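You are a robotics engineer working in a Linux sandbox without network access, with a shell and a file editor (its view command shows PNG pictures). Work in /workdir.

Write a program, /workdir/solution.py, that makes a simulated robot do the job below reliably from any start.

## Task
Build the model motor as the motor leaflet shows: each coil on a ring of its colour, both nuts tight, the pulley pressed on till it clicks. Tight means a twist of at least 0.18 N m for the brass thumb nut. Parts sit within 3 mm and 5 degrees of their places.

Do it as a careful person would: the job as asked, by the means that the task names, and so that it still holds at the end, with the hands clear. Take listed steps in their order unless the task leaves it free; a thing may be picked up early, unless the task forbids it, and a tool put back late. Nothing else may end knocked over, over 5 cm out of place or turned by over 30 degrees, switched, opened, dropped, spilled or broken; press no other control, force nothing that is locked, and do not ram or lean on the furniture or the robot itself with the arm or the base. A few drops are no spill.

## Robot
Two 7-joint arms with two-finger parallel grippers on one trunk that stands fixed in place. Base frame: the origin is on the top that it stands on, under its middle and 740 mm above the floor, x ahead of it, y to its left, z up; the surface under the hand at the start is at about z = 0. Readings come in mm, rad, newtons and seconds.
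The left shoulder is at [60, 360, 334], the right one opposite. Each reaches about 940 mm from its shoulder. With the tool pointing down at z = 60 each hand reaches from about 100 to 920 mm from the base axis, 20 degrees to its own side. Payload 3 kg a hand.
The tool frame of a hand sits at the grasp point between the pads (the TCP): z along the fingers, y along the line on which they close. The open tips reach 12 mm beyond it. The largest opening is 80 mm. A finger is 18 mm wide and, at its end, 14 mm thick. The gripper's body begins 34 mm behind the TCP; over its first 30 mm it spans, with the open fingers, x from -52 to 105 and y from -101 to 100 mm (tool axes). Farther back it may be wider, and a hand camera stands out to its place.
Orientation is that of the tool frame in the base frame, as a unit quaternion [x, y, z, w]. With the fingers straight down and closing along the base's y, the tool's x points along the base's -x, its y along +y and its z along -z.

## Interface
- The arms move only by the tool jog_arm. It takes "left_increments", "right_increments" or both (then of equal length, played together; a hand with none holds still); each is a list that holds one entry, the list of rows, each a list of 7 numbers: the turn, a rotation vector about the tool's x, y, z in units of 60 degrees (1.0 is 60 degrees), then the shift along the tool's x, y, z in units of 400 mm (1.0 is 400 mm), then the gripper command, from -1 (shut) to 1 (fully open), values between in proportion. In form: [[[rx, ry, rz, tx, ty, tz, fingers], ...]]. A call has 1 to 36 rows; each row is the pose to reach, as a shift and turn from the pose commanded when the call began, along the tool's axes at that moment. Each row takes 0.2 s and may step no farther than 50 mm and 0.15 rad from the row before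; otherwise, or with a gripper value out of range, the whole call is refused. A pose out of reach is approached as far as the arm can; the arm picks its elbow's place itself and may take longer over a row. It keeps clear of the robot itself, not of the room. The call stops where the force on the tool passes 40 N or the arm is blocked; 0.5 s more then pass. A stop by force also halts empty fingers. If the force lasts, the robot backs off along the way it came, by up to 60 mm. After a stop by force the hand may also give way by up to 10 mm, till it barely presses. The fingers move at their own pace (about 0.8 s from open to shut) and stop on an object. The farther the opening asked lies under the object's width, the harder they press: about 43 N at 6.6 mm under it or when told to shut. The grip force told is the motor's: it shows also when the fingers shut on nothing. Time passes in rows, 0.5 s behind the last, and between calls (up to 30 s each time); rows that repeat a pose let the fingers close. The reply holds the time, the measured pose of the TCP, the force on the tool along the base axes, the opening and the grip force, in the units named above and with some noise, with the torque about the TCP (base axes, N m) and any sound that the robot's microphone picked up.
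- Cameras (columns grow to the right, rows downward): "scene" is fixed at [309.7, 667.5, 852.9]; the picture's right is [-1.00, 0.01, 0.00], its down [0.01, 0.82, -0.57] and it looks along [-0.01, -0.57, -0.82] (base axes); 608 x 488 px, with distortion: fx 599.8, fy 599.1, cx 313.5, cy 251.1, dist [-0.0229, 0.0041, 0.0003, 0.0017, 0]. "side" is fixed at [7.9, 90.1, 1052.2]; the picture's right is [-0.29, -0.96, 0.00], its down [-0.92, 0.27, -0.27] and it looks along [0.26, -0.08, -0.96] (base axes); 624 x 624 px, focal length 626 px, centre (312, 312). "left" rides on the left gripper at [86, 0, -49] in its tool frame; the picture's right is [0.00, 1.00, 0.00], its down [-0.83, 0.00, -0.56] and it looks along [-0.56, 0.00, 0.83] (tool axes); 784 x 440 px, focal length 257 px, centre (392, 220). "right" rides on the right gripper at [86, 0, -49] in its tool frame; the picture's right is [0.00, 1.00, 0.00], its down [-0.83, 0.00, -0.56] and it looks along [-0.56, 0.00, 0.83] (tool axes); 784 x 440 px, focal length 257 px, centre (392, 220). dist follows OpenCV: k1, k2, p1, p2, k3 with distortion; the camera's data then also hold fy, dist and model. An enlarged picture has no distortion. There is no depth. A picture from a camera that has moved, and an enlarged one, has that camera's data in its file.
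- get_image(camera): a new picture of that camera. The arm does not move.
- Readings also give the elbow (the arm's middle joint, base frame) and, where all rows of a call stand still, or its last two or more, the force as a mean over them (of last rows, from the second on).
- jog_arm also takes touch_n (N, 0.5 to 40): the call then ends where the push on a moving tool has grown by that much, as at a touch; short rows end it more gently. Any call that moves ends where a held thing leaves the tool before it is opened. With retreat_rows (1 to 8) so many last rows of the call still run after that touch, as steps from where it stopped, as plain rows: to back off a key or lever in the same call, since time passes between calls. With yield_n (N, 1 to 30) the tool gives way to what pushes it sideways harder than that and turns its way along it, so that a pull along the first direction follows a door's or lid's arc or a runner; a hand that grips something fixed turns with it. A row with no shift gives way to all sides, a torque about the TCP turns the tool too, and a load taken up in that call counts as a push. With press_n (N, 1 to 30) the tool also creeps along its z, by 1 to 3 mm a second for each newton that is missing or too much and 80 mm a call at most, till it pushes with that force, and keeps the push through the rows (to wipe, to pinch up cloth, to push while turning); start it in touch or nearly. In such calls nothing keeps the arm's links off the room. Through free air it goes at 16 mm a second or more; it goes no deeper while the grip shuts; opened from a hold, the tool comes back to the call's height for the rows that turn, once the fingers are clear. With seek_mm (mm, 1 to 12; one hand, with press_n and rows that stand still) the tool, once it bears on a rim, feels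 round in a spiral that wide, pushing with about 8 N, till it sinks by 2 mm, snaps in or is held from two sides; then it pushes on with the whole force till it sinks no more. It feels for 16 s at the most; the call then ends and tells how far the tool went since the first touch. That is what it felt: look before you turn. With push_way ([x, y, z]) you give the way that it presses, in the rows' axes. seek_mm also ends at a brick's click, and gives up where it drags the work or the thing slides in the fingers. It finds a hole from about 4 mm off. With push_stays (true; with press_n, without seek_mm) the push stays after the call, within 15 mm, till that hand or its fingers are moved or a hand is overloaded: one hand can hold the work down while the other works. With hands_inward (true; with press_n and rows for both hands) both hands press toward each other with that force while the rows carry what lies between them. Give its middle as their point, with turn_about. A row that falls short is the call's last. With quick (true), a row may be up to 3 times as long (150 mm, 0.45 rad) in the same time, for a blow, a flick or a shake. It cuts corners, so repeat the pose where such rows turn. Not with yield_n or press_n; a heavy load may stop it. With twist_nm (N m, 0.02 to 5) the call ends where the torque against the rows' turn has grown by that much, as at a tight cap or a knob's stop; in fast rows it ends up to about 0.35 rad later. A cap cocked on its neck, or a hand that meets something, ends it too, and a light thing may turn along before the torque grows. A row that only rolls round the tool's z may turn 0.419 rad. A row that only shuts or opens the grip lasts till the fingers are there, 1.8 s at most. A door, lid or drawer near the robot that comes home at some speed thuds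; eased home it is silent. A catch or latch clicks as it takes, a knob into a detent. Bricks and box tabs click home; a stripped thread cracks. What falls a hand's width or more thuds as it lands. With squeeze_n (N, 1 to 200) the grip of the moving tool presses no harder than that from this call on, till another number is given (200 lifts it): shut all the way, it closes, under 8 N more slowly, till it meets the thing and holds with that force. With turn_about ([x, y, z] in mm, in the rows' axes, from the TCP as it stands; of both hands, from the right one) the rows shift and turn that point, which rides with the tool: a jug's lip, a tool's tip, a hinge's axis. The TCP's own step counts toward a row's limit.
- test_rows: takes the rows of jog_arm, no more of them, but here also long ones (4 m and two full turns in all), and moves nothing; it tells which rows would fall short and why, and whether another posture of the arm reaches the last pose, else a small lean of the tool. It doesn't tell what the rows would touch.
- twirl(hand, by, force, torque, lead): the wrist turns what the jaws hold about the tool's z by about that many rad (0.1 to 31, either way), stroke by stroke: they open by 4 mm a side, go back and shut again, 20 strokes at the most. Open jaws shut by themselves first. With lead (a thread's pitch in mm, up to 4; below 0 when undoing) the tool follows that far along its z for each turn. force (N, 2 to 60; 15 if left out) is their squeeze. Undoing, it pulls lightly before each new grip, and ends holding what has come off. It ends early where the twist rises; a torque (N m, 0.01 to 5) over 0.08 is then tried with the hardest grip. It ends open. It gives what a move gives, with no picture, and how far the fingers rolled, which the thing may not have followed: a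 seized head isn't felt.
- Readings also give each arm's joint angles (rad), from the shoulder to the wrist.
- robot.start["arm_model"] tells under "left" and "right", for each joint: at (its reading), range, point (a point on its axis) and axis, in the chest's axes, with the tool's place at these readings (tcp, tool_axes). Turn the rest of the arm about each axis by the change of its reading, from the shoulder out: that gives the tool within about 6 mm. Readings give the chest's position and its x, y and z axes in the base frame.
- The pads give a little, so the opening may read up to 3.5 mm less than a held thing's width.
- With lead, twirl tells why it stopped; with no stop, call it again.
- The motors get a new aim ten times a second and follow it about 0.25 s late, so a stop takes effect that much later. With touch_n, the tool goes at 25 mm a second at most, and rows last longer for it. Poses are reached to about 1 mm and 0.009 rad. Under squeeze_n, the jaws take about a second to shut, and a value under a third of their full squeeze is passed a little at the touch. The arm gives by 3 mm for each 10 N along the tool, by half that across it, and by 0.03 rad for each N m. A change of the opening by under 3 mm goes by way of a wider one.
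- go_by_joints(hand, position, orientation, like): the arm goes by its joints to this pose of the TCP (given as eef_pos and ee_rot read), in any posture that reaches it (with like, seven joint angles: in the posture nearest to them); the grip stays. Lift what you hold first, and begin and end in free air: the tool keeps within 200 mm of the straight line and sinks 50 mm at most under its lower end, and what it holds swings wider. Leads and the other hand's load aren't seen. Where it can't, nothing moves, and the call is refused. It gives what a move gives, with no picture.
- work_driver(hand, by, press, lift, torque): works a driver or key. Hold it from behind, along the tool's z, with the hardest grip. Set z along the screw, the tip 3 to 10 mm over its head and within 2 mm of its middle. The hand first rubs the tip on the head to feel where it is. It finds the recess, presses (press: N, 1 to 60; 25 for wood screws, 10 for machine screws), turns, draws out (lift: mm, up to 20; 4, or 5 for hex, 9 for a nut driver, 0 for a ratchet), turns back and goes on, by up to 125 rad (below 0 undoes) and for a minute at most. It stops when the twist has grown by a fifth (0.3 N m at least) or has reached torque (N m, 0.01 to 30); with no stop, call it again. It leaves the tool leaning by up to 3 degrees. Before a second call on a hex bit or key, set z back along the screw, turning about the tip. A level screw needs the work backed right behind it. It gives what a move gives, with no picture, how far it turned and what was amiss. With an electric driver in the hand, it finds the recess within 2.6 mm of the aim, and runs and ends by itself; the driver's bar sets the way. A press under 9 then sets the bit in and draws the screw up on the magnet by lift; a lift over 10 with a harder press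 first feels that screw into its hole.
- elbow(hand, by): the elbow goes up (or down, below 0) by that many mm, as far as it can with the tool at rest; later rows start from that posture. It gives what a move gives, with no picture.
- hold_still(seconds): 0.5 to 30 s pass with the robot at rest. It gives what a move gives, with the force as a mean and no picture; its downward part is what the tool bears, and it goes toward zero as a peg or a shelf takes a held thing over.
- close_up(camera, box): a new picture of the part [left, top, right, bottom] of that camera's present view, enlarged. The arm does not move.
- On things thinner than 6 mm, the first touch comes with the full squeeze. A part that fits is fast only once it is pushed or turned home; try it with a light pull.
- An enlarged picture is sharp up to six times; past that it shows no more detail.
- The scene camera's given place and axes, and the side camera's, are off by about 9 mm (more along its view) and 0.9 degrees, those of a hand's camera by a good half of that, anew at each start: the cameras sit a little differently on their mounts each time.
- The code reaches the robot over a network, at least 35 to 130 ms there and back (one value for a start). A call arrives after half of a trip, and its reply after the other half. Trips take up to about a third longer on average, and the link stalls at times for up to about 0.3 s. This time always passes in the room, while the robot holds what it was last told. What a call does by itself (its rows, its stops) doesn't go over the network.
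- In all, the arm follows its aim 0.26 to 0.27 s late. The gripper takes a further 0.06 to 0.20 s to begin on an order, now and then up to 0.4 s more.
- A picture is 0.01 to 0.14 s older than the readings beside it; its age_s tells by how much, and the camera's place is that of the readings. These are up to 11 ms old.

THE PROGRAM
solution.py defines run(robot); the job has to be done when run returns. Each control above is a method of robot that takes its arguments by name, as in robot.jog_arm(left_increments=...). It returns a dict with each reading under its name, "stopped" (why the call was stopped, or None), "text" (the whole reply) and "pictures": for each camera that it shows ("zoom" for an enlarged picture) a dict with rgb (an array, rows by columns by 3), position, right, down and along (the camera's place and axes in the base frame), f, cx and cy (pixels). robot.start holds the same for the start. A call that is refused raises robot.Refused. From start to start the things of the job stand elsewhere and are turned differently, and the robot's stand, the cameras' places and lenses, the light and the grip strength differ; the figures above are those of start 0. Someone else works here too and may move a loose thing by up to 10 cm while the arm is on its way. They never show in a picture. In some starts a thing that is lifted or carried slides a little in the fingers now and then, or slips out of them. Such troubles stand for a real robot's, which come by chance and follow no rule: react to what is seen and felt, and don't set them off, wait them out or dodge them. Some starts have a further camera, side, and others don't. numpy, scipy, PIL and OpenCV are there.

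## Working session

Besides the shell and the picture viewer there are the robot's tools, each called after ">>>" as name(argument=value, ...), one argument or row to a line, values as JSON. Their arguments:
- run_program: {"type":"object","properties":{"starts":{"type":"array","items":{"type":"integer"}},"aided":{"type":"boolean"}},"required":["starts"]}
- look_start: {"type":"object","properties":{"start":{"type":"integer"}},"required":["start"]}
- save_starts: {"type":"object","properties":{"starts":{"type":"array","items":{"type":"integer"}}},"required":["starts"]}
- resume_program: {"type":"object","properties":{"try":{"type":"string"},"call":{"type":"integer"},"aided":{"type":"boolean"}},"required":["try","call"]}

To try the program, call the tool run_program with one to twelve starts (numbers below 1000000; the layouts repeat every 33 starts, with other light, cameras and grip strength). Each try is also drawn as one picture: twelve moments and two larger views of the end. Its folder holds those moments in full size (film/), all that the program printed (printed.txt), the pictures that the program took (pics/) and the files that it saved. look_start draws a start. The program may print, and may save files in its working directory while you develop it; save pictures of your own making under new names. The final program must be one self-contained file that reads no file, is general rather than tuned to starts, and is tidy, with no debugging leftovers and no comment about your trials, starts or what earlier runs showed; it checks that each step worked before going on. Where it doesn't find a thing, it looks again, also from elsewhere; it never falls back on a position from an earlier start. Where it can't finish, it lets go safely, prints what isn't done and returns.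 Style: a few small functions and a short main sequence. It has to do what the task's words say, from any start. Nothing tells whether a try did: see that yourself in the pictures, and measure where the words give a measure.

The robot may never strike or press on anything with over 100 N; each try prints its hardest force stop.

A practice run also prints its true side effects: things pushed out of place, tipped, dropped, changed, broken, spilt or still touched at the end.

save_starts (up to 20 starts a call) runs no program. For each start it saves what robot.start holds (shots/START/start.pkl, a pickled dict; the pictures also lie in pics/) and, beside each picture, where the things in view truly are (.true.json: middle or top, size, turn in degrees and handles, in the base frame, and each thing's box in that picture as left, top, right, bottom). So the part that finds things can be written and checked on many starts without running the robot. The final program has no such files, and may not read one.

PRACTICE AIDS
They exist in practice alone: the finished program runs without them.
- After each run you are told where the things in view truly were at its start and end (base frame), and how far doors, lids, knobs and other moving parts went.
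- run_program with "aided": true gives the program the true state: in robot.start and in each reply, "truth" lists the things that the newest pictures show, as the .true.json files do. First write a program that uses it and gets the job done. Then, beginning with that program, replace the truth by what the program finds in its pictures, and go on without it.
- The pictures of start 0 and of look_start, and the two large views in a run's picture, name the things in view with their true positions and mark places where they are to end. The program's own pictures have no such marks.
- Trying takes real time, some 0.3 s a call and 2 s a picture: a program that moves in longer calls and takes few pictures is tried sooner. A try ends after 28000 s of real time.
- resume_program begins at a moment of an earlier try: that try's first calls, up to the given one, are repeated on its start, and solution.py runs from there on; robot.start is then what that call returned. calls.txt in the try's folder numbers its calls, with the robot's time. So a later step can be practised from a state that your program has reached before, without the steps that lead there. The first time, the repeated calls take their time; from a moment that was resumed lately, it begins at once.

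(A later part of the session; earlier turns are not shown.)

View /workdir/v/a.png

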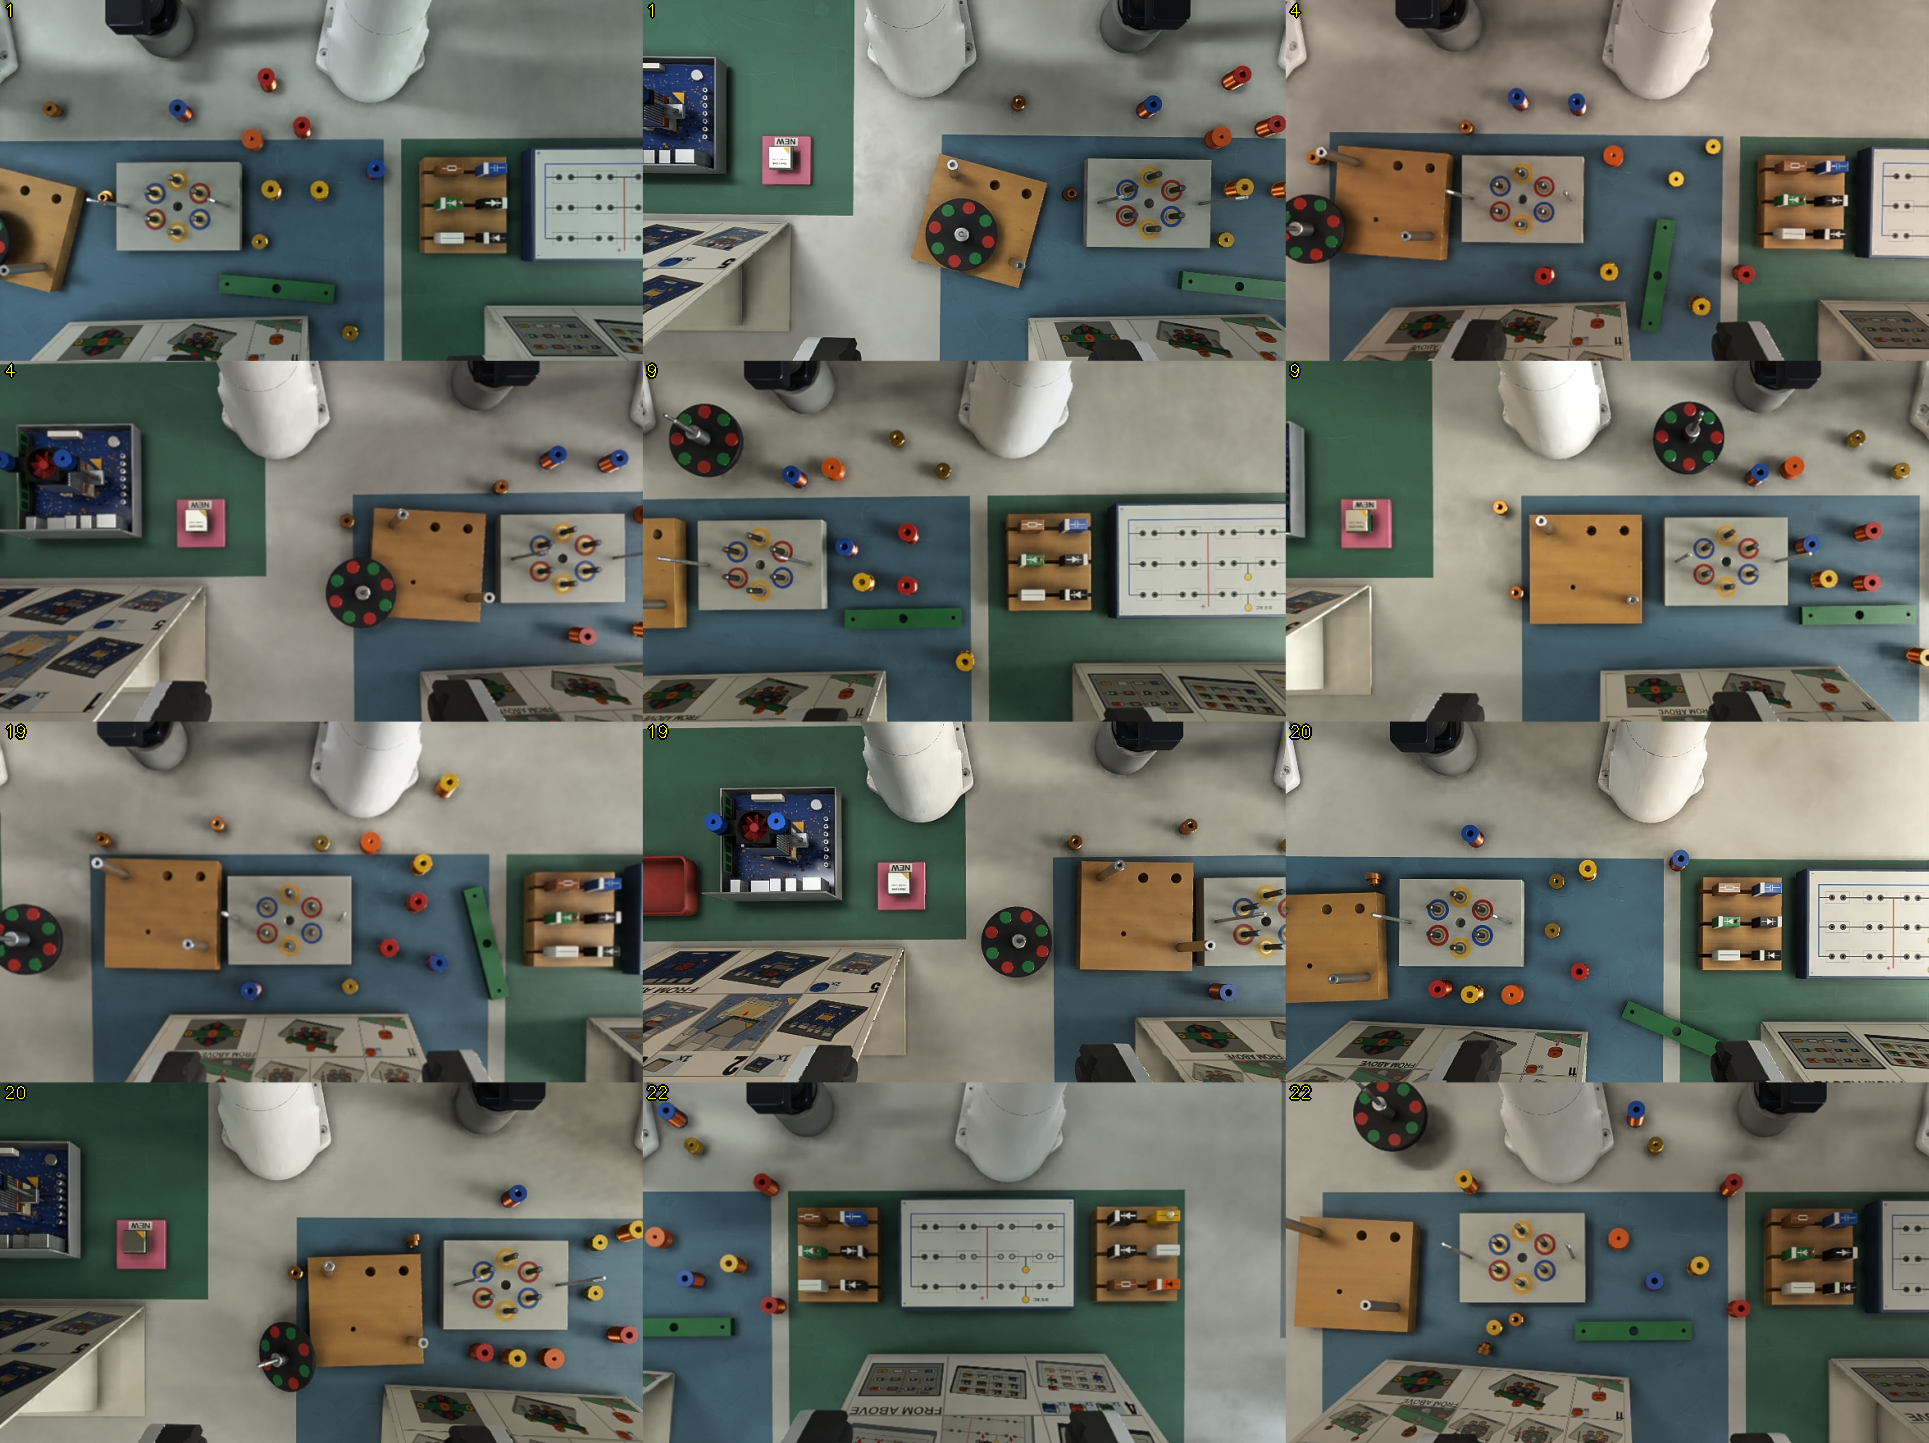

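```bash
cd /workdir; mkdir -p src; cat > src/a_head.py <<'E'
"""Builds the model motor of the leaflet with two arms, guided by the hand cameras and by touch.

Lengths are in mm and the base frame, unless said otherwise. A pose is a position and a rotation matrix.
"""
from dataclasses import dataclass, field
from functools import cache

import cv2
import numpy as np
from scipy.optimize import least_squares
from scipy.spatial.transform import Rotation

UP = np.array([0.0, 0.0, 1.0])


class Trouble(Exception):
    """A step did not work."""


def unit(v):
    return v / (np.linalg.norm(v, axis=-1, keepdims=True) + 1e-12)


def turn(axis, degrees):
    return Rotation.from_euler(axis, degrees, degrees=True).as_matrix()


def spin(vector):
    return Rotation.from_rotvec(vector).as_matrix()


def swing(a, b):
    """The shortest rotation that takes direction a to direction b."""
    return Rotation.align_vectors([b], [a])[0].as_matrix()


def angle(a, b):
    return np.degrees(np.arccos(np.clip(np.dot(unit(a), unit(b)), -1, 1)))


def gap(a, b):
    """The distance between two points as seen from above."""
    return np.linalg.norm((np.asarray(a) - b)[..., :2], axis=-1)


def pointing(yaw, tilt=0.0):
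    """Fingers down, turned about the vertical, then leant so that the camera rises."""
    return turn("z", yaw) @ np.diag([-1.0, 1.0, -1.0]) @ turn("y", tilt)


def ring(radius, count):
    t = np.linspace(0, 2 * np.pi, count, endpoint=False)
    return radius * np.stack([np.cos(t), np.sin(t), 0 * t], 1)

E
cat > src/b_kit.py <<'E'

# ---------------------------------------------------------------- the kit

PLATE_TOP, CORE_TOP, STUD_TOP, BRIDGE_SEAT = 20.0, 46.0, 100.0, 80.0
CORES = ring(44, 6)
STUDS = np.array([[0.0, 85.0, 0.0], [0.0, -85.0, 0.0]])
MAGNETS = ring(44, 8)
STAND_TOP = 34.0


@dataclass(frozen=True)
class Shape:
    """Upright cylinders (x, y, radius, bottom, top), a block (half x, half y, top) and flat marks (x, y, radius, z)."""
    rods: tuple = ()
    block: tuple = ()
    marks: tuple = ()
    grip: tuple = ()  # the width between the pads, and the height of the pads' middle


def turned(*steps, bore, grip):
    return Shape(tuple((0, 0, *s) for s in steps), (), ((0, 0, bore, 0), (0, 0, bore, steps[-1][2])), grip)


COIL = turned((15, 0, 2), (14, 2, 22), (15, 22, 24), bore=6.2, grip=(30, 17))
SHAPES = {
    "red coil": COIL, "yellow coil": COIL, "blue coil": COIL,
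    "bush": turned((8, 0, 8), (12, 8, 18), bore=4.9, grip=(24, 18.5)),
    "nut": turned((7, 0, 4), (13, 4, 15), bore=3.3, grip=(26, 14)),
    "pulley": turned((17, 0, 3), (13, 3, 13), (17, 13, 16), bore=3.6, grip=(34, 10.5)),
    "spacer": turned((8, 0, 60), bore=4.0, grip=(16, 49)),
    "rotor": Shape(((0, 0, 4, 0, 30), (0, 0, 11, 30, 63), (0, 0, 58, 37, 43), (0, 0, 4, 63, 91), (0, 0, 3, 91, 104)),
                   grip=(8, 80)),
    "bridge": Shape((), (16, 100, 10), ((0, 0, 8.5, 10), (0, 85, 3.8, 10), (0, -85, 3.8, 10)), (32, 10.5)),
    "plate": Shape(tuple((x, y, 5, PLATE_TOP, CORE_TOP) for x, y, _ in CORES)
                   + tuple((x, y, 3, PLATE_TOP, STUD_TOP) for x, y, _ in STUDS), (75, 105, PLATE_TOP),
                   tuple((x, y, 18.2, PLATE_TOP) for x, y, _ in CORES)),
    "stand": Shape((), (92.5, 95, STAND_TOP)),
}


@dataclass(eq=False)
class Thing:
    """A thing of the kit; its origin is the middle of its foot when it stands as in the leaflet."""
    kind: str
    pos: np.ndarray
    rot: np.ndarray = field(default_factory=lambda: np.eye(3))
    score: float = 0.0

    @property
    def shape(self):
        return SHAPES[self.kind]

    @property
    def axis(self):
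        return self.rot[:, 2]

    @property
    def middle(self):
        return self.at([0, 0, height(self.shape) / 2])

    def at(self, points):
        return self.pos + np.asarray(points, float) @ self.rot.T

    def moved(self, pos, rot):
        """The same thing, given in the frame that has this pose."""
        return Thing(self.kind, pos + rot @ self.pos, rot @ self.rot, self.score)


def height(shape):
    return max([rod[4] for rod in shape.rods] + list(shape.block[2:]))


@cache
def skin(shape):
    """Points all over a shape's surface."""
    points = []
    for x, y, radius, bottom, top in shape.rods:
        for z in np.linspace(bottom, top, int((top - bottom) / 7) + 2):
            points.append(ring(radius, max(8, int(radius * 1.3))) + [x, y, z])
        points += [ring(r, int(r) + 1) + [x, y, top] for r in np.arange(0, radius - 4, 8)]
    if shape.block:
        a, b, top = shape.block
        x, y = np.meshgrid(np.linspace(-a, a, int(a / 4) + 1), np.linspace(-b, b, int(b / 4) + 1))
        grid = np.stack([x.ravel(), y.ravel(), 0 * x.ravel()], 1)
        rim = grid[(abs(grid[:, 0]) == a) | (abs(grid[:, 1]) == b)]
        points += [grid + top * UP, rim + top / 2 * UP, rim]
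    return np.concatenate(points)

E
cat > src/c_arm.py <<'E'

# ---------------------------------------------------------------- arms and hands

PAD = np.array([0.0, 0.0, 3.0])  # the pads' middle in the tool frame


def hand_boxes(opening, swept=0.0):
    """The hand as boxes (low corner, high corner) in the tool frame, drawn out backwards by swept."""
    w = opening / 2
    boxes = [(-20, -102, -112, 20, 102, -34), (-32, -60, -112, 32, 60, -70), (-53, -17, -84, 0, 17, -45),
             (74, -16, -84, 109, 16, -48), (0, -8, -98, 80, 8, -68), (-47, -92, -150, 47, 92, -107)]
    for out, back, front in ((15, -6, 12), (21, -14, -6), (27, -34, -14)):
        boxes += [(-10, w, back, 10, w + out, front), (-10, -w - out, back, 10, -w, front)]
    boxes = np.array(boxes, float)
    boxes[:, 2] -= swept
    return boxes[:, :3], boxes[:, 3:]


def clearance(pos, rot, boxes, cloud, cap=30.0):
    """How far boxes carried at a pose keep from the points of a cloud; below 0 they reach into it."""
    low, high = boxes
    local = (cloud - pos) @ rot
    local = local[((local > low.min(0) - cap) & (local < high.max(0) + cap)).all(1)]
    over = np.maximum(low - local[:, None], local[:, None] - high)
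    return (np.linalg.norm(np.maximum(over, 0), axis=2) + np.minimum(over.max(2), 0)).min(initial=cap)


def lowest(pos, rot, boxes):
    return pos[2] + np.minimum(boxes[0] * rot[2], boxes[1] * rot[2]).sum(1).min()


class Chain:
    """An arm's kinematics, for many postures at once."""

    def __init__(self, model, chest):
        self.zero = np.array(model["at"])
        self.low, self.high = np.array(model["range"]).T
        self.points, self.axes = np.array(model["point"]) + chest, unit(np.array(model["axis"]))
        self.tcp, self.tool = np.array(model["tcp"]) + chest, np.array(model["tool_axes"]).T
        self.shoulder = self.points[0]

    def forward(self, q):
        rot, shift, points, axes = np.tile(np.eye(3), (len(q), 1, 1)), 0.0, [], []
        for k in range(7):
            points.append(rot @ self.points[k] + shift)
            axes.append(rot @ self.axes[k])
            rot = rot @ spin((q[:, k] - self.zero[k])[:, None] * self.axes[k])
            shift = points[-1] - rot @ self.points[k]
        return rot @ self.tcp + shift, rot @ self.tool, np.stack(points, 1), np.stack(axes, 1)

    def strain(self, q):
        """How far each joint is toward its stop, from -1 to 1."""
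        return (2 * q - self.low - self.high) / (self.high - self.low)

    def solve(self, pos, rot, q, steps=40):
        """Postures near q for these poses, kept off the stops, and which of them reach."""
        for step in range(steps):
            now, facing, points, axes = self.forward(q)
            error = np.c_[(pos - now) / 300, Rotation.from_matrix(rot @ facing.transpose(0, 2, 1)).as_rotvec()]
            columns = np.concatenate([np.cross(axes, now[:, None] - points) / 300, axes], 2)
            jacobian = columns.transpose(0, 2, 1)
            inverse = columns @ np.linalg.inv(jacobian @ columns + 1e-3 * np.eye(6))
            ease = -0.2 * self.strain(q) ** 9 * (step < steps - 6)
            change = ease + (inverse @ (error[..., None] - jacobian @ ease[..., None]))[..., 0]
            change *= np.minimum(1, 0.4 / (abs(change).max(1, keepdims=True) + 1e-9))
            q = np.clip(q + change, self.low + 0.03, self.high - 0.03)
        return q, np.linalg.norm(error, axis=1) < 0.006

    def seeds(self, pos):
        """Postures to search from: elbow up, elbow to either side, wrist turned over; each with two rolls."""
        away = pos - self.shoulder
        bearing = np.arctan2(away[:, 1], away[:, 0]) * np.sign(self.axes[0, 2])
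        table = [(a, b, c, 2.4, d, e, roll) for roll in (-2.2, 0.6) for a, b, c, d, e in (
            (0, 0, 0, 0, 0.9), (-0.9, -0.8, 0.9, 0.7, 0.9), (0.9, -0.8, -0.9, -0.7, 0.9),
            (1.1, -0.4, -0.9, 2.4, -0.4), (-1.1, -0.4, 0.9, -2.4, -0.4))]
        return np.array(table)[None] + bearing[:, None, None] * np.eye(7)[0]


class Hand:
    """One arm with its gripper and camera, and the last readings of them."""

    def __init__(self, robot, side):
        self.robot, self.side = robot, side
        self.chain = Chain(robot.start["arm_model"][side], np.array(robot.start["chest position"]))
        self.mount = np.zeros(6)  # the camera's turn and shift from its given place
        self.calibrated = False
        self.held = None  # the held thing, in the tool frame
        self.opening = 80.0
        self.read(robot.start)

    def read(self, reply):
        self.pos = np.array(reply[f"{self.side}_eef_pos"])
        self.rot = Rotation.from_quat(reply[f"{self.side}_ee_rot"]).as_matrix()
        self.q = np.array(reply[f"{self.side}_joint angles"])
        self.force = np.array(reply[f"{self.side}_contact_force"])
        self.width = reply[f"{self.side}_width"]
        return reply

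    def rows(self, pos, rot, step=40.0, rest=0):
        shift = self.rot.T @ (pos - self.pos)
        twist = Rotation.from_matrix(self.rot.T @ rot).as_rotvec()
        count = int(min(max(np.linalg.norm(shift) / step, np.linalg.norm(twist) / 0.14) + 1, 36 - rest))
        parts = np.minimum(np.arange(1, count + rest + 1) / count, 1)
        rows = [[*(t * twist / np.radians(60)), *(t * shift / 400), self.opening / 40 - 1] for t in parts]
        return {f"{self.side}_increments": [np.array(rows).tolist()]}

    def jog(self, pos, rot=None, step=40.0, rest=0, **options):
        """Goes straight to a pose."""
        return self.read(self.robot.jog_arm(**self.rows(pos, self.rot if rot is None else rot, step, rest), **options))

    def can_jog(self, pos, rot):
        return f"{self.side} hand would fall short" not in self.robot.test_rows(**self.rows(pos, rot))

    def settle(self, pos, rot, within=0.35, **options):
        """Goes straight to a pose, and corrects what the joints' friction leaves over."""
        for _ in range(4):
            reply = self.jog(pos, rot, **options)
            if reply["stopped"] or gap(self.pos, pos) < within and abs(self.pos - pos)[2] < 1:
                break
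        return reply

    def fingers(self, opening, **options):
        self.opening = float(np.clip(opening, 0, 80))
        return self.jog(self.pos, **options)

    def go(self, pos, rot, q):
        """Goes to a pose by the joints; False if the robot refuses."""
        try:
            reply = self.robot.go_by_joints(hand=self.side, position=pos.tolist(), like=q.tolist(),
                                            orientation=Rotation.from_matrix(rot).as_quat().tolist())
        except self.robot.Refused:
            return False
        self.read(reply)
        return np.linalg.norm(self.pos - pos) < 8

    def boxes(self):
        """The hand and what it holds, as boxes."""
        low, high = hand_boxes(self.width)
        if self.held:
            points = self.held.at(skin(self.held.shape))
            low, high = np.vstack([low, points.min(0)]), np.vstack([high, points.max(0)])
        return low, high

E
cat > src/d_plan.py <<'E'

# ---------------------------------------------------------------- planning moves

@dataclass(eq=False)
class Plan:
    """A working pose of a hand, the pose over it from which it is approached, and the posture there."""
    hand: Hand
    pos: np.ndarray
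    rot: np.ndarray
    over: np.ndarray
    cost: float = 0.0
    q: np.ndarray = None


def robot_cloud(hands):
    """The robot's own fixed parts: the arms' pedestals and the mast."""
    mast = Shape(((0, 0, 50, 0, 110), (-30, 0, 35, 110, 500), (25, 0, 35, 70, 125)))
    pedestal = Shape(((-35, 0, 95, 0, 30), (0, 0, 72, 0, 400)))
    return np.vstack([skin(mast)] + [skin(pedestal) + hand.chain.shoulder * [1, 1, 0] for hand in hands])


def arm_clearance(points, cloud, cap=30.0):
    """How far the wrist and the forearm keep from a cloud, given the joints' points."""
    balls = np.array([points[5], (points[5] + points[6]) / 2, 0.7 * points[5] + 0.3 * points[3], points[3]])
    near = cloud[cloud[:, 2] > balls[:, 2].min() - 90]
    return (np.linalg.norm(near[:, None] - balls, axis=2) - 60).min(initial=cap)


def reachable(plans, cloud, roll_room=0.0):
    """Those plans that their arm reaches, each with its best posture; cheapest first."""
    found = []
    for hand in {plan.hand for plan in plans}:
        own, chain = [plan for plan in plans if plan.hand is hand], hand.chain
        seeds = chain.seeds(np.array([plan.pos for plan in own]))
        each = seeds.shape[1]
        pos, rot, over = (np.repeat([getattr(p, key) for p in own], each, 0) for key in ("pos", "rot", "over"))
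        q, good = chain.solve(pos, rot, seeds.reshape(-1, 7))
        q_over, good_over = chain.solve(over, rot, q, steps=16)
        strain = np.maximum(abs(chain.strain(q)), abs(chain.strain(q_over)))
        strain[:, 6] += roll_room
        cost = (3 * (strain ** 12).sum(1) + abs(q[:, 2]) + 1.5 * abs(q[:, 4]) + 0.4 * abs(q_over - hand.q).max(1)
                + 2 * abs(q_over - q).max(1))
        cost[~(good & good_over)] = np.inf
        joints = chain.forward(q)[2]
        for k, plan in enumerate(own):
            best = k * each + cost[k * each:(k + 1) * each].argmin()
            if np.isfinite(cost[best]):
                plan.q = q_over[best]
                plan.cost += cost[best] + 0.3 * (30 - arm_clearance(joints[best], cloud))
                found.append(plan)
    return sorted(found, key=lambda plan: plan.cost)


def with_room(plans, opening, cloud, least=1.0):
    """Those plans that leave the hand room on its way in, with the lack of room added to their cost."""
    found = []
    for plan in plans:
        boxes = hand_boxes(opening, swept=np.linalg.norm(plan.over - plan.pos))
        room = clearance(plan.pos, plan.rot, boxes, cloud)
        if room >= least and lowest(plan.pos, plan.rot, boxes) > 0.8:
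            plan.cost += 60 / (room + 3)
            found.append(plan)
    return found


def route_clearance(hand, postures, cloud):
    """The least room that the hand has when the joints go evenly from one posture to the next."""
    legs = [np.linspace(a, b, int(abs(b - a).max() * 10) + 3)[1:-1] for a, b in zip(postures, postures[1:])]
    pos, rot, joints, _ = hand.chain.forward(np.vstack(legs))
    boxes = hand.boxes()
    return min(min(clearance(p, r, boxes, cloud), lowest(p, r, boxes), arm_clearance(j, cloud) + 10)
               for p, r, j in zip(pos, rot, joints))


def routes(hand, pos, rot, q):
    """Ways to a pose as lists of stops: the direct one, then ever higher ones."""
    yield [(pos, rot, q)]
    for level in (190, 260, 340, 420):
        stops = []
        for p, r, posture in ((hand.pos, hand.rot, hand.q), (pos, rot, q)):
            if p[2] < level - 20:
                raised = np.array([p[0], p[1], level])
                posture, good = hand.chain.solve(raised[None], r[None], posture[None], steps=16)
                stops += [(raised, r, posture[0])] if good[0] else []
        yield stops + [(pos, rot, q)]


def travel(hand, pos, rot, q, cloud):
    """Takes the hand to a pose in free air, by the lowest way that is clear; False if there is none."""
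    ends = min(clearance(p, r, hand.boxes(), cloud) for p, r in ((hand.pos, hand.rot), (pos, rot)))
    for stops in routes(hand, pos, rot, q):
        if route_clearance(hand, [hand.q] + [stop[2] for stop in stops], cloud) > min(22, ends - 3):
            if all(hand.go(*stop) for stop in stops):
                return True
    return False

E
cat > src/dev.py <<'E'

# ---- development only
import time as _time
_LOG = open("log.txt", "w")
np.set_printoptions(suppress=True, precision=1, linewidth=200)
def log(*a):
    print(*a, file=_LOG, flush=True)
class Spy:
    def __init__(self, robot):
        self._r = robot; self.start = robot.start; self.Refused = robot.Refused; self.n = 0; self.t = 0
    def __getattr__(self, name):
        def call(**kw):
            side = kw.get("hand") or kw.get("camera") or ("left" if "left_increments" in kw else "right")
            args = {k: v for k, v in kw.items() if not k.endswith("increments") and k not in ("hand", "camera", "like", "orientation", "position")}
            self.n += 1
            try:
                r = getattr(self._r, name)(**kw)
            except self.Refused as e:
                log(f"  #{self.n} {name} {side} REFUSED {e}", np.round(kw.get("position", 0)), np.round(kw.get("like", 0), 2).tolist()); raise
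            extra = [l for l in r["text"].split("\n") if not l.startswith(("left_", "right_", "chest", "time_s", "left joints", "right joints", "head", "taken")) and "has an f" not in l]
            if "time_s" in r:
                rows = kw.get(side + "_increments")
                d = np.array(rows[0][-1][3:6]) * 400 if rows else ""
                dq = f"dq {abs(np.array(kw['like']) - r[side + '_joint angles']).max():.2f}" if "like" in kw else ""
                log(f"  #{self.n} t{r['time_s']} {name} {side[0]} {d} {args or ''} -> {r[side + '_eef_pos']} F{r[side + '_contact_force']} w{r[side + '_width']} g{r[side + '_grip_force']} {dq}", extra or "")
            else:
                for p in r["pictures"].values(): p["call"] = self.n
                log(f"  #{self.n} {name} {side[0]} {args or ''}", extra or "")
            return r
        return call
E
cat > exp/e4.py <<'E'
NAMES={'bronze bush':'bush','brass thumb nut':'nut','belt pulley':'pulley','spacer tube':'spacer','magnet rotor':'rotor','bearing bridge':'bridge'}
def snap(hand,k=3):
    hand.robot.close_up(camera=hand.side,box=[int(392-392/k),int(min(320-220/k,440-440/k)),int(392+392/k),int(min(320+220/k,440))])
def run(robot):
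    T=robot.start['truth'];robot=Spy(robot)
    L,R=hands=[Hand(robot,s) for s in('left','right')]
    loose=[]
    for t in T:
        k=NAMES.get(t['name'],t['name'])
        if k in SHAPES: loose.append(Thing(k,np.array([*t['centre'][:2],t['foot_top_z'][0]]),turn('z',t['yaw']+90)))
    plate=Thing('plate',np.array([315.3,29.9,0.]));fixed=[plate,Thing('stand',np.array([309.,-235,0]),turn('z',6))]
    leaf=np.array([[-96+u*.5,v,u*.866] for u in range(0,306,8) for v in range(-210,211,10)])@turn('z',4).T+[595,53,0]
    static=np.vstack([robot_cloud(hands),leaf])
    def cloud(skip=None): return np.vstack([static]+[t.at(skin(t.shape)) for t in loose+fixed if t is not skip])
    def park(h):
        s=np.sign(h.chain.shoulder[1]);p=np.array([150,s*750,380.])
        if np.linalg.norm(h.pos-p)>20:
            pl=reachable([Plan(h,p,pointing(s*75),p)],static)[0];log('park',travel(h,pl.over,pl.rot,pl.q,cloud()))
    for h in hands: h.jog(np.array([min(h.pos[0],520),h.pos[1],400.]))
    def arrive(plans):
        for pl in plans[:8]:
            park(L if pl.hand is R else R)
            if travel(pl.hand,pl.over,pl.rot,pl.q,cloud()) and pl.hand.can_jog(pl.pos,pl.rot):
                log('plan',pl.hand.side,'yaw',round(np.degrees(np.arctan2(-pl.rot[1,0],-pl.rot[0,0]))),'cost',round(pl.cost,1),np.round(pl.q,2).tolist());return pl
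        raise Trouble('no plan')
    steps=[('bush',[0,0,12],20),('red coil',CORES[2]+[0,0,20],46),('red coil',CORES[5]+[0,0,20],46),('yellow coil',CORES[0]+[0,0,20],46),('yellow coil',CORES[3]+[0,0,20],46),('blue coil',CORES[1]+[0,0,20],46),('blue coil',CORES[4]+[0,0,20],46),
      ('rotor',[0,0,12],30),('spacer',STUDS[0]+[0,0,20],100),('spacer',STUDS[1]+[0,0,20],100),('bridge',[0,0,80],116),('bush',[0,0,82],116),('nut',STUDS[0]+[0,0,90],100),('nut',STUDS[1]+[0,0,90],100),('pulley',[0,0,103],116)]
    for kind,seat,entry in steps:
        log('=====',kind,robot.n)
        t=[t for t in loose if t.kind==kind][-1];w,gz=t.shape.grip
        yaws=range(0,360,15) if kind!='bridge' else (90,270)
        plans=[]
        for h in hands:
            for y in yaws:
                r=t.rot@pointing(y);p=t.at([0,0,gz])-r@PAD;plans.append(Plan(h,p,r,p+110*UP))
        t0=_time.time();c=cloud(t);plans=reachable(with_room(plans,w+16,c),static);log('plans',len(plans),_time.time()-t0)
        pl=arrive(plans);h=pl.hand;h.opening=w+16
        h.settle(pl.pos+25*UP,pl.rot);h.settle(pl.pos,pl.rot)
        h.fingers(0)
        loose.remove(t);h.held=Thing(kind,h.rot.T@(t.pos-h.pos),h.rot.T@t.rot);log('held',h.held.pos);h.held.pos[1]=0
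        h.jog(pl.over);snap(h)
        goal=plate.at(seat);plans=[]
        for y in (range(0,360,15) if kind!='bridge' else (0,180)):
            r=plate.rot@turn('z',y)@h.held.rot.T;p=goal-r@h.held.pos;plans.append(Plan(h,p,r,p+(entry-seat[2]+25)*UP))
        pl=arrive(reachable(with_room(plans,w+8,cloud()),static,.15*(kind=='nut')))
        robot.get_image(camera=h.side);snap(h,2)
        h.settle(pl.pos+(entry-seat[2]+3)*UP,pl.rot);log('aim',pl.pos)
        if kind=='nut':
            h.jog(pl.pos,pl.rot,touch_n=4,step=5);snap(h)
            for i in range(4):
                r=h.read(robot.twirl(hand=h.side,by=31,force=15,torque=0.25,lead=1.0));snap(h)
                if 'twist' in r['text'] : break
        else:
            h.jog(pl.pos-3*UP,pl.rot,touch_n=6,step=5);log('depth',h.pos-pl.pos)
            if h.pos[2]-pl.pos[2]>2 and kind!='pulley':
                h.jog(h.pos,rest=3,press_n=12,seek_mm=3);log('depth',h.pos-pl.pos)
            if kind=='pulley':
                for f in (15,28):
                    h.jog(h.pos,rest=5,press_n=f);log('depth',h.pos-pl.pos)
            snap(h)
            h.fingers(w+8)
        h.held=None;fixed.append(Thing(kind,goal,plate.rot));h.jog(h.pos+60*UP);snap(h,2)
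    park(L);park(R)
    robot.close_up(camera='scene',box=[245,160,370,260]);robot.close_up(camera='side',box=[220,230,380,390])
E
cat src/a_head.py src/b_kit.py src/c_arm.py src/d_plan.py src/dev.py exp/e4.py > solution.py; python3 -c "import solution"; rm -f log.txt
```

```text
(no output)
```

>>> run_program(
  starts=[0],
  aided=true,
)

```text
start 0: the program crashed; ended at 142 s after 127 calls; force stops 0; side effects: mm coil is still touched; picture: runs/008_start0/film.png
truly, at the start (base frame, mm): red coil middle [493.0, 323.0, 12.0], turned -106.0 degrees; yellow coil middle [172.0, 171.0, 12.0], turned -48.0 degrees; blue coil middle [297.0, 331.0, 12.0], turned 114.0 degrees; red coil middle [259.0, 221.0, 12.0], turned -152.0 degrees; yellow coil middle [462.0, 393.0, 12.0], turned -53.0 degrees; blue coil middle [237.0, 322.0, 12.0], turned -76.0 degrees; spacer tube middle [251.0, -303.0, 50.0], turned -84.0 degrees; spacer tube middle [354.0, -155.0, 50.0], turned -84.0 degrees; bronze bush middle [460.0, -228.0, 9.0], turned 97.0 degrees; magnet rotor middle [342.0, -253.0, 56.0], turned -84.0 degrees; bearing bridge middle [435.0, 255.0, 5.0], turned -90.0 degrees; bronze bush middle [192.0, -99.0, 9.0], turned 90.0 degrees; brass thumb nut middle [197.0, 35.0, 8.0], turned -42.0 degrees; brass thumb nut middle [436.0, 1.0, 8.0], turned -90.0 degrees; belt pulley middle [251.0, 396.0, 8.0], turned 7.0 degrees; motor leaflet middle [595.0, 53.0, 133.0], turned -86.0 degrees
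truly, at the end (base frame, mm): red coil middle [335.0, -8.0, 32.0], turned -150.0 degrees; yellow coil middle [171.0, 172.0, 121.0], turned -48.0 degrees; blue coil middle [297.0, 331.0, 12.0], turned 114.0 degrees; red coil middle [293.0, 69.0, 32.0], turned -90.0 degrees; yellow coil middle [359.0, 30.0, 32.0], turned 135.0 degrees; blue coil middle [237.0, 322.0, 12.0], turned -76.0 degrees; spacer tube middle [251.0, -303.0, 50.0], turned -84.0 degrees; spacer tube middle [354.0, -155.0, 50.0], turned -84.0 degrees; bronze bush middle [460.0, -228.0, 9.0], turned 97.0 degrees; magnet rotor middle [342.0, -253.0, 56.0], turned -84.0 degrees; bearing bridge middle [435.0, 255.0, 5.0], turned -90.0 degrees; bronze bush middle [196.0, -41.0, 9.0], turned 90.0 degrees; brass thumb nut middle [197.0, 35.0, 8.0], turned -42.0 degrees; brass thumb nut middle [436.0, 1.0, 8.0], turned -90.0 degrees; belt pulley middle [251.0, 396.0, 8.0], turned 7.0 degrees; motor base middle [314.0, 30.0, 50.0], turned -90.0 degrees
Traceback (most recent call last):
  File "solution.py", line 456, in run
    pl=arrive(reachable(with_room(plans,w+8,cloud()),static,.15*(kind=='nut')))
  File "solution.py", line 436, in arrive
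    raise Trouble('no plan')
<run_path>.Trouble: no plan
```

```bash
cd /workdir; cut -c1-420 runs/008_start0/log.txt | head -64; tail -14 runs/008_start0/log.txt | cut -c1-300
```

```text
  #1 t1.2 jog_arm l [   0.     0.  -100.5]  -> [502.6, 231.6, 399.9] F[-0.6, -0.5, 0.2] w80.2 g0.1  
  #2 t2.6 jog_arm r [  51.9    0.  -100.9]  -> [520.6, -264.8, 400.1] F[-0.7, -0.6, -0.6] w80.0 g0.1  
===== bush 2
plans 48 0.28304052352905273
  #3 t6.0 go_by_joints r   -> [149.0, -750.3, 379.5] F[1.3, -0.2, -1.0] w80.0 g0.0 dq 0.00 
park True
  #4 t8.6 go_by_joints l   -> [191.7, -99.1, 131.4] F[-0.8, 0.0, 0.3] w80.2 g0.1 dq 0.05 
  #5 test_rows l  ['every row is in reach']
plan left yaw -30 cost 3.7 [1.32, 0.16, -0.02, 2.48, 0.01, 0.51, 0.76]
  #6 t9.8 jog_arm l [-0.2  0.4 84.9]  -> [193.2, -97.1, 47.2] F[-1.0, -0.6, 0.5] w39.8 g0.0  
  #7 t10.6 jog_arm l [ 0.1 -2.2  0.7]  -> [191.3, -100.2, 46.8] F[0.1, 0.2, 0.4] w39.8 g0.2  
  #8 t11.4 jog_arm l [-0.   1.4  0.3]  -> [191.3, -99.1, 45.9] F[0.2, -0.6, 0.1] w39.8 g0.1  
  #9 t12.2 jog_arm l [-0.6  0.4 -0.6]  -> [192.6, -98.0, 46.6] F[-0.2, -0.1, 0.3] w39.8 g0.1  
  #10 t12.9 jog_arm l [-0.  -1.2 25.1]  -> [191.5, -100.9, 22.4] F[0.1, 0.4, -0.4] w39.8 g0.1  
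  #11 t13.7 jog_arm l [0.5 1.9 0.9]  -> [192.3, -98.4, 20.2] F[-0.3, 0.2, 0.2] w39.8 g0.0  
  #12 t14.5 jog_arm l [-0.  -0.7 -1.3]  -> [192.1, -98.5, 21.6] F[0.6, 0.4, 0.7] w39.8 g0.0  
  #13 t15.2 jog_arm l [-0.2 -0.5  0.1]  -> [191.2, -100.4, 21.5] F[0.4, -1.1, -0.2] w39.8 g0.1  
  #14 t16.5 jog_arm l [0. 0. 0.]  -> [191.3, -100.4, 21.4] F[0.0, 0.1, -0.1] w0.0 g33.3  
held [ 0.   1.6 21.4]
  #15 t17.7 jog_arm l [   0.5    1.4 -110.1]  -> [193.3, -96.9, 131.6] F[-0.5, 0.5, -0.4] w0.0 g33.2  
  #16 close_up l {'box': [261, 246, 522, 393]} 
  #17 t18.9 go_by_joints l   -> [193.6, -96.3, 190.4] F[-0.8, -0.6, 0.7] w0.0 g33.0 dq 0.01 
  #18 t20.2 go_by_joints l   -> [315.6, 30.0, 189.7] F[-0.4, 0.0, -0.4] w0.0 g33.2 dq 0.01 
  #19 t21.6 go_by_joints l   -> [315.1, 29.8, 66.7] F[-0.1, -0.2, 0.5] w0.0 g33.8 dq 0.03 
  #20 test_rows l  ['every row is in reach']
plan left yaw -30 cost 14.3 [0.9, 0.23, 0.01, 2.65, -0.0, 0.26, 0.38]
  #21 get_image l  
  #22 close_up l {'box': [196, 210, 588, 430]} 
  #23 t22.5 jog_arm l [-0.4  0.2 22.3]  -> [315.6, 30.5, 44.3] F[-0.8, 0.5, -0.3] w0.0 g33.3  
  #24 t23.3 jog_arm l [-0.1 -0.6 -0.1]  -> [315.4, 29.5, 44.6] F[0.1, 0.3, 0.4] w0.0 g33.0  
  #25 t24.1 jog_arm l [0.2 0.3 0.2]  -> [315.4, 29.5, 44.6] F[0.1, 0.1, -0.4] w0.0 g33.2  
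  #26 t24.9 jog_arm l [0.2 0.3 0.2]  -> [315.5, 30.9, 43.6] F[0.1, -1.3, 1.0] w0.0 g33.2  
aim [315.4  29.9  33.4]
  #27 t26.4 jog_arm l [-0.5 -0.9 13.2] {'touch_n': 6} -> [315.4, 29.0, 32.4] F[0.6, 0.2, 1.1] w0.0 g33.2  ["stopped in row 3 (left hand): the force on the tool changed by as much as was asked; the commanded pose now lies on the row's line, as far along as the tool got"]
depth [ 0.  -0.9 -1. ]
  #28 close_up l {'box': [261, 246, 522, 393]} 
  #29 t27.6 jog_arm l [0. 0. 0.]  -> [315.3, 29.1, 32.4] F[0.5, 0.0, 0.6] w32.2 g0.1  
  #30 t28.6 jog_arm l [ -0.1   0.1 -60. ]  -> [315.4, 29.6, 91.4] F[0.2, -0.6, -0.2] w32.2 g0.0  
  #31 close_up l {'box': [196, 210, 588, 430]} 
===== red coil 31
plans 39 0.276226282119751
  #32 t33.3 go_by_joints l   -> [149.5, 749.7, 380.5] F[0.2, -1.0, 0.3] w32.2 g0.0 dq 0.00 
park True
  #33 t38.1 go_by_joints r   -> [258.5, 221.0, 130.2] F[0.1, -0.8, 0.3] w80.0 g0.0 dq 0.01 
  #34 test_rows r  ['every row is in reach']
plan right yaw 58 cost 3.4 [1.2, 0.47, 0.04, 1.98, -0.03, 0.7, 0.25]
  #35 t39.3 jog_arm r [-0.  -0.1 85.2]  -> [258.7, 221.4, 46.1] F[-0.2, 0.2, 0.0] w46.0 g0.1  
  #36 t40.1 jog_arm r [ 0.2 -0.5  1.1]  -> [259.4, 220.9, 45.1] F[-0.2, -0.5, -0.1] w46.0 g0.0  
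  #37 t40.9 jog_arm r [0.1 0.4 0.1]  -> [258.4, 221.0, 43.9] F[1.0, 0.5, 0.6] w46.0 g0.0  
  #38 t41.6 jog_arm r [-0.3 -0.5 -1.1]  -> [259.2, 221.0, 45.0] F[-0.2, 0.2, -0.7] w46.0 g0.0  
  #39 t42.4 jog_arm r [ 0.3  0.2 25. ]  -> [258.5, 220.8, 20.7] F[0.2, -1.0, 0.6] w46.0 g0.1  
  #40 t43.2 jog_arm r [-0.4 -0.3  0.7]  -> [259.6, 220.3, 19.0] F[-0.2, 0.1, 0.1] w46.0 g0.1  
  #41 t44.0 jog_arm r [-0.3  0.9 -1. ]  -> [258.2, 221.9, 20.6] F[-0.3, 0.3, -0.1] w46.0 g0.1  
  #42 t44.7 jog_arm r [ 0.3 -1.2  0.6]  -> [259.8, 220.7, 19.2] F[0.8, 0.5, -0.4] w46.0 g0.0  
  #43 t46.4 jog_arm r [0. 0. 0.]  -> [259.8, 220.7, 19.3] F[-0.5, 1.1, -0.2] w29.2 g43.1  
held [ 0.2  0.9 19.3]
  #44 t48.4 jog_arm r [   0.3    0.6 -110.7]  -> [259.1, 220.5, 129.8] F[-0.6, 0.2, -0.3] w29.2 g42.8  
  #45 close_up r {'box': [261, 246, 522, 393]} 
  #46 t49.5 go_by_joints r   -> [259.4, 220.9, 190.5] F[0.3, 0.4, 0.1] w29.2 g42.5 dq 0.01 
  #47 t52.8 go_by_joints r   -> [293.6, 68.0, 190.1] F[0.8, 0.0, -0.3] w29.2 g42.8 dq 0.06 
  #48 t53.9 go_by_joints r   -> [293.0, 67.8, 90.0] F[-1.0, -0.7, -0.5] w29.2 g42.7 dq 0.01 
  #49 test_rows r  ['every row is in reach']
plan right yaw 120 cost 7.4 [1.19, 0.29, -0.11, 2.44, 0.07, 0.42, -1.07]
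  #50 get_image r  
  #116 t133.3 go_by_joints r   -> [171.5, 171.0, 129.7] F[0.6, -0.3, 0.4] w38.4 g0.1 dq 0.04 
  #117 test_rows r  ['every row is in reach']
plan right yaw 42 cost 3.4 [1.37, 0.3, -0.0, 2.25, 0.0, 0.59, 0.63]
  #118 t134.6 jog_arm r [-0.3 -0.5 84.7]  -> [173.0, 171.4, 45.0] F[0.5, 0.3, 0.5] w46.4 g0.2  
  #119 t135.3 jog_arm r [1.  0.4 0. ]  -> [171.5, 171.2, 45.2] F[0.8, -0.2, 0.8] w46.4 g0.1  
  #120 t136.1 jog_arm r [-0.2 -0.5  0.2]  -> [172.4, 171.3, 44.8] F[0.0, -0.4, 0.5] w46.4 g0.0  
  #121 t136.9 jog_arm r [ 0.5  0.  -0.2]  -> [172.0, 170.8, 44.7] F[0.3, -0.7, 0.0] w46.4 g0.0  
  #122 t137.7 jog_arm r [-0.1  0.1 24.7]  -> [172.1, 170.5, 21.1] F[0.0, 0.3, 0.5] w46.4 g0.0  
  #123 t138.4 jog_arm r [-0.3  0.4  1.1]  -> [172.1, 170.4, 19.8] F[-0.5, -0.1, 0.7] w46.4 g0.0  
  #124 t139.2 jog_arm r [-0.3  0.5 -0.2]  -> [171.9, 171.3, 20.1] F[0.4, -0.1, -0.8] w46.4 g0.0  
  #125 t140.7 jog_arm r [0. 0. 0.]  -> [171.9, 171.3, 20.0] F[0.6, 0.7, -0.2] w29.3 g42.7  
held [ 0.1 -0.4 20. ]
  #126 t142.0 jog_arm r [   0.2    0.2 -110. ]  -> [171.5, 171.8, 128.9] F[0.4, 0.8, 0.8] w29.3 g43.0  
  #127 close_up r {'box': [261, 246, 522, 393]} 
```

```bash
cd /workdir; ls; ls runs; wc -l src/*.py exp/*.py
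```

```text
exp
mont.py
pics
runs
shots
solution.py
src
start0
truth.py
v
vis0.py
003_start0
004_start0
005_start0
006_start0
007_start0
007_start1
007_start11
007_start19
007_start20
007_start21
007_start22
007_start29
007_start4
007_start5
007_start7
007_start9
008_start0
   54 src/a_head.py
   88 src/b_kit.py
  143 src/c_arm.py
   96 src/d_plan.py
   30 src/dev.py
   37 exp/ba.py
   35 exp/ba2.py
   18 exp/e1.py
   20 exp/e2.py
   12 exp/e3.py
   64 exp/e4.py
   32 exp/lib0.py
   73 exp/lib1.py
   21 exp/m1.py
  723 total
```

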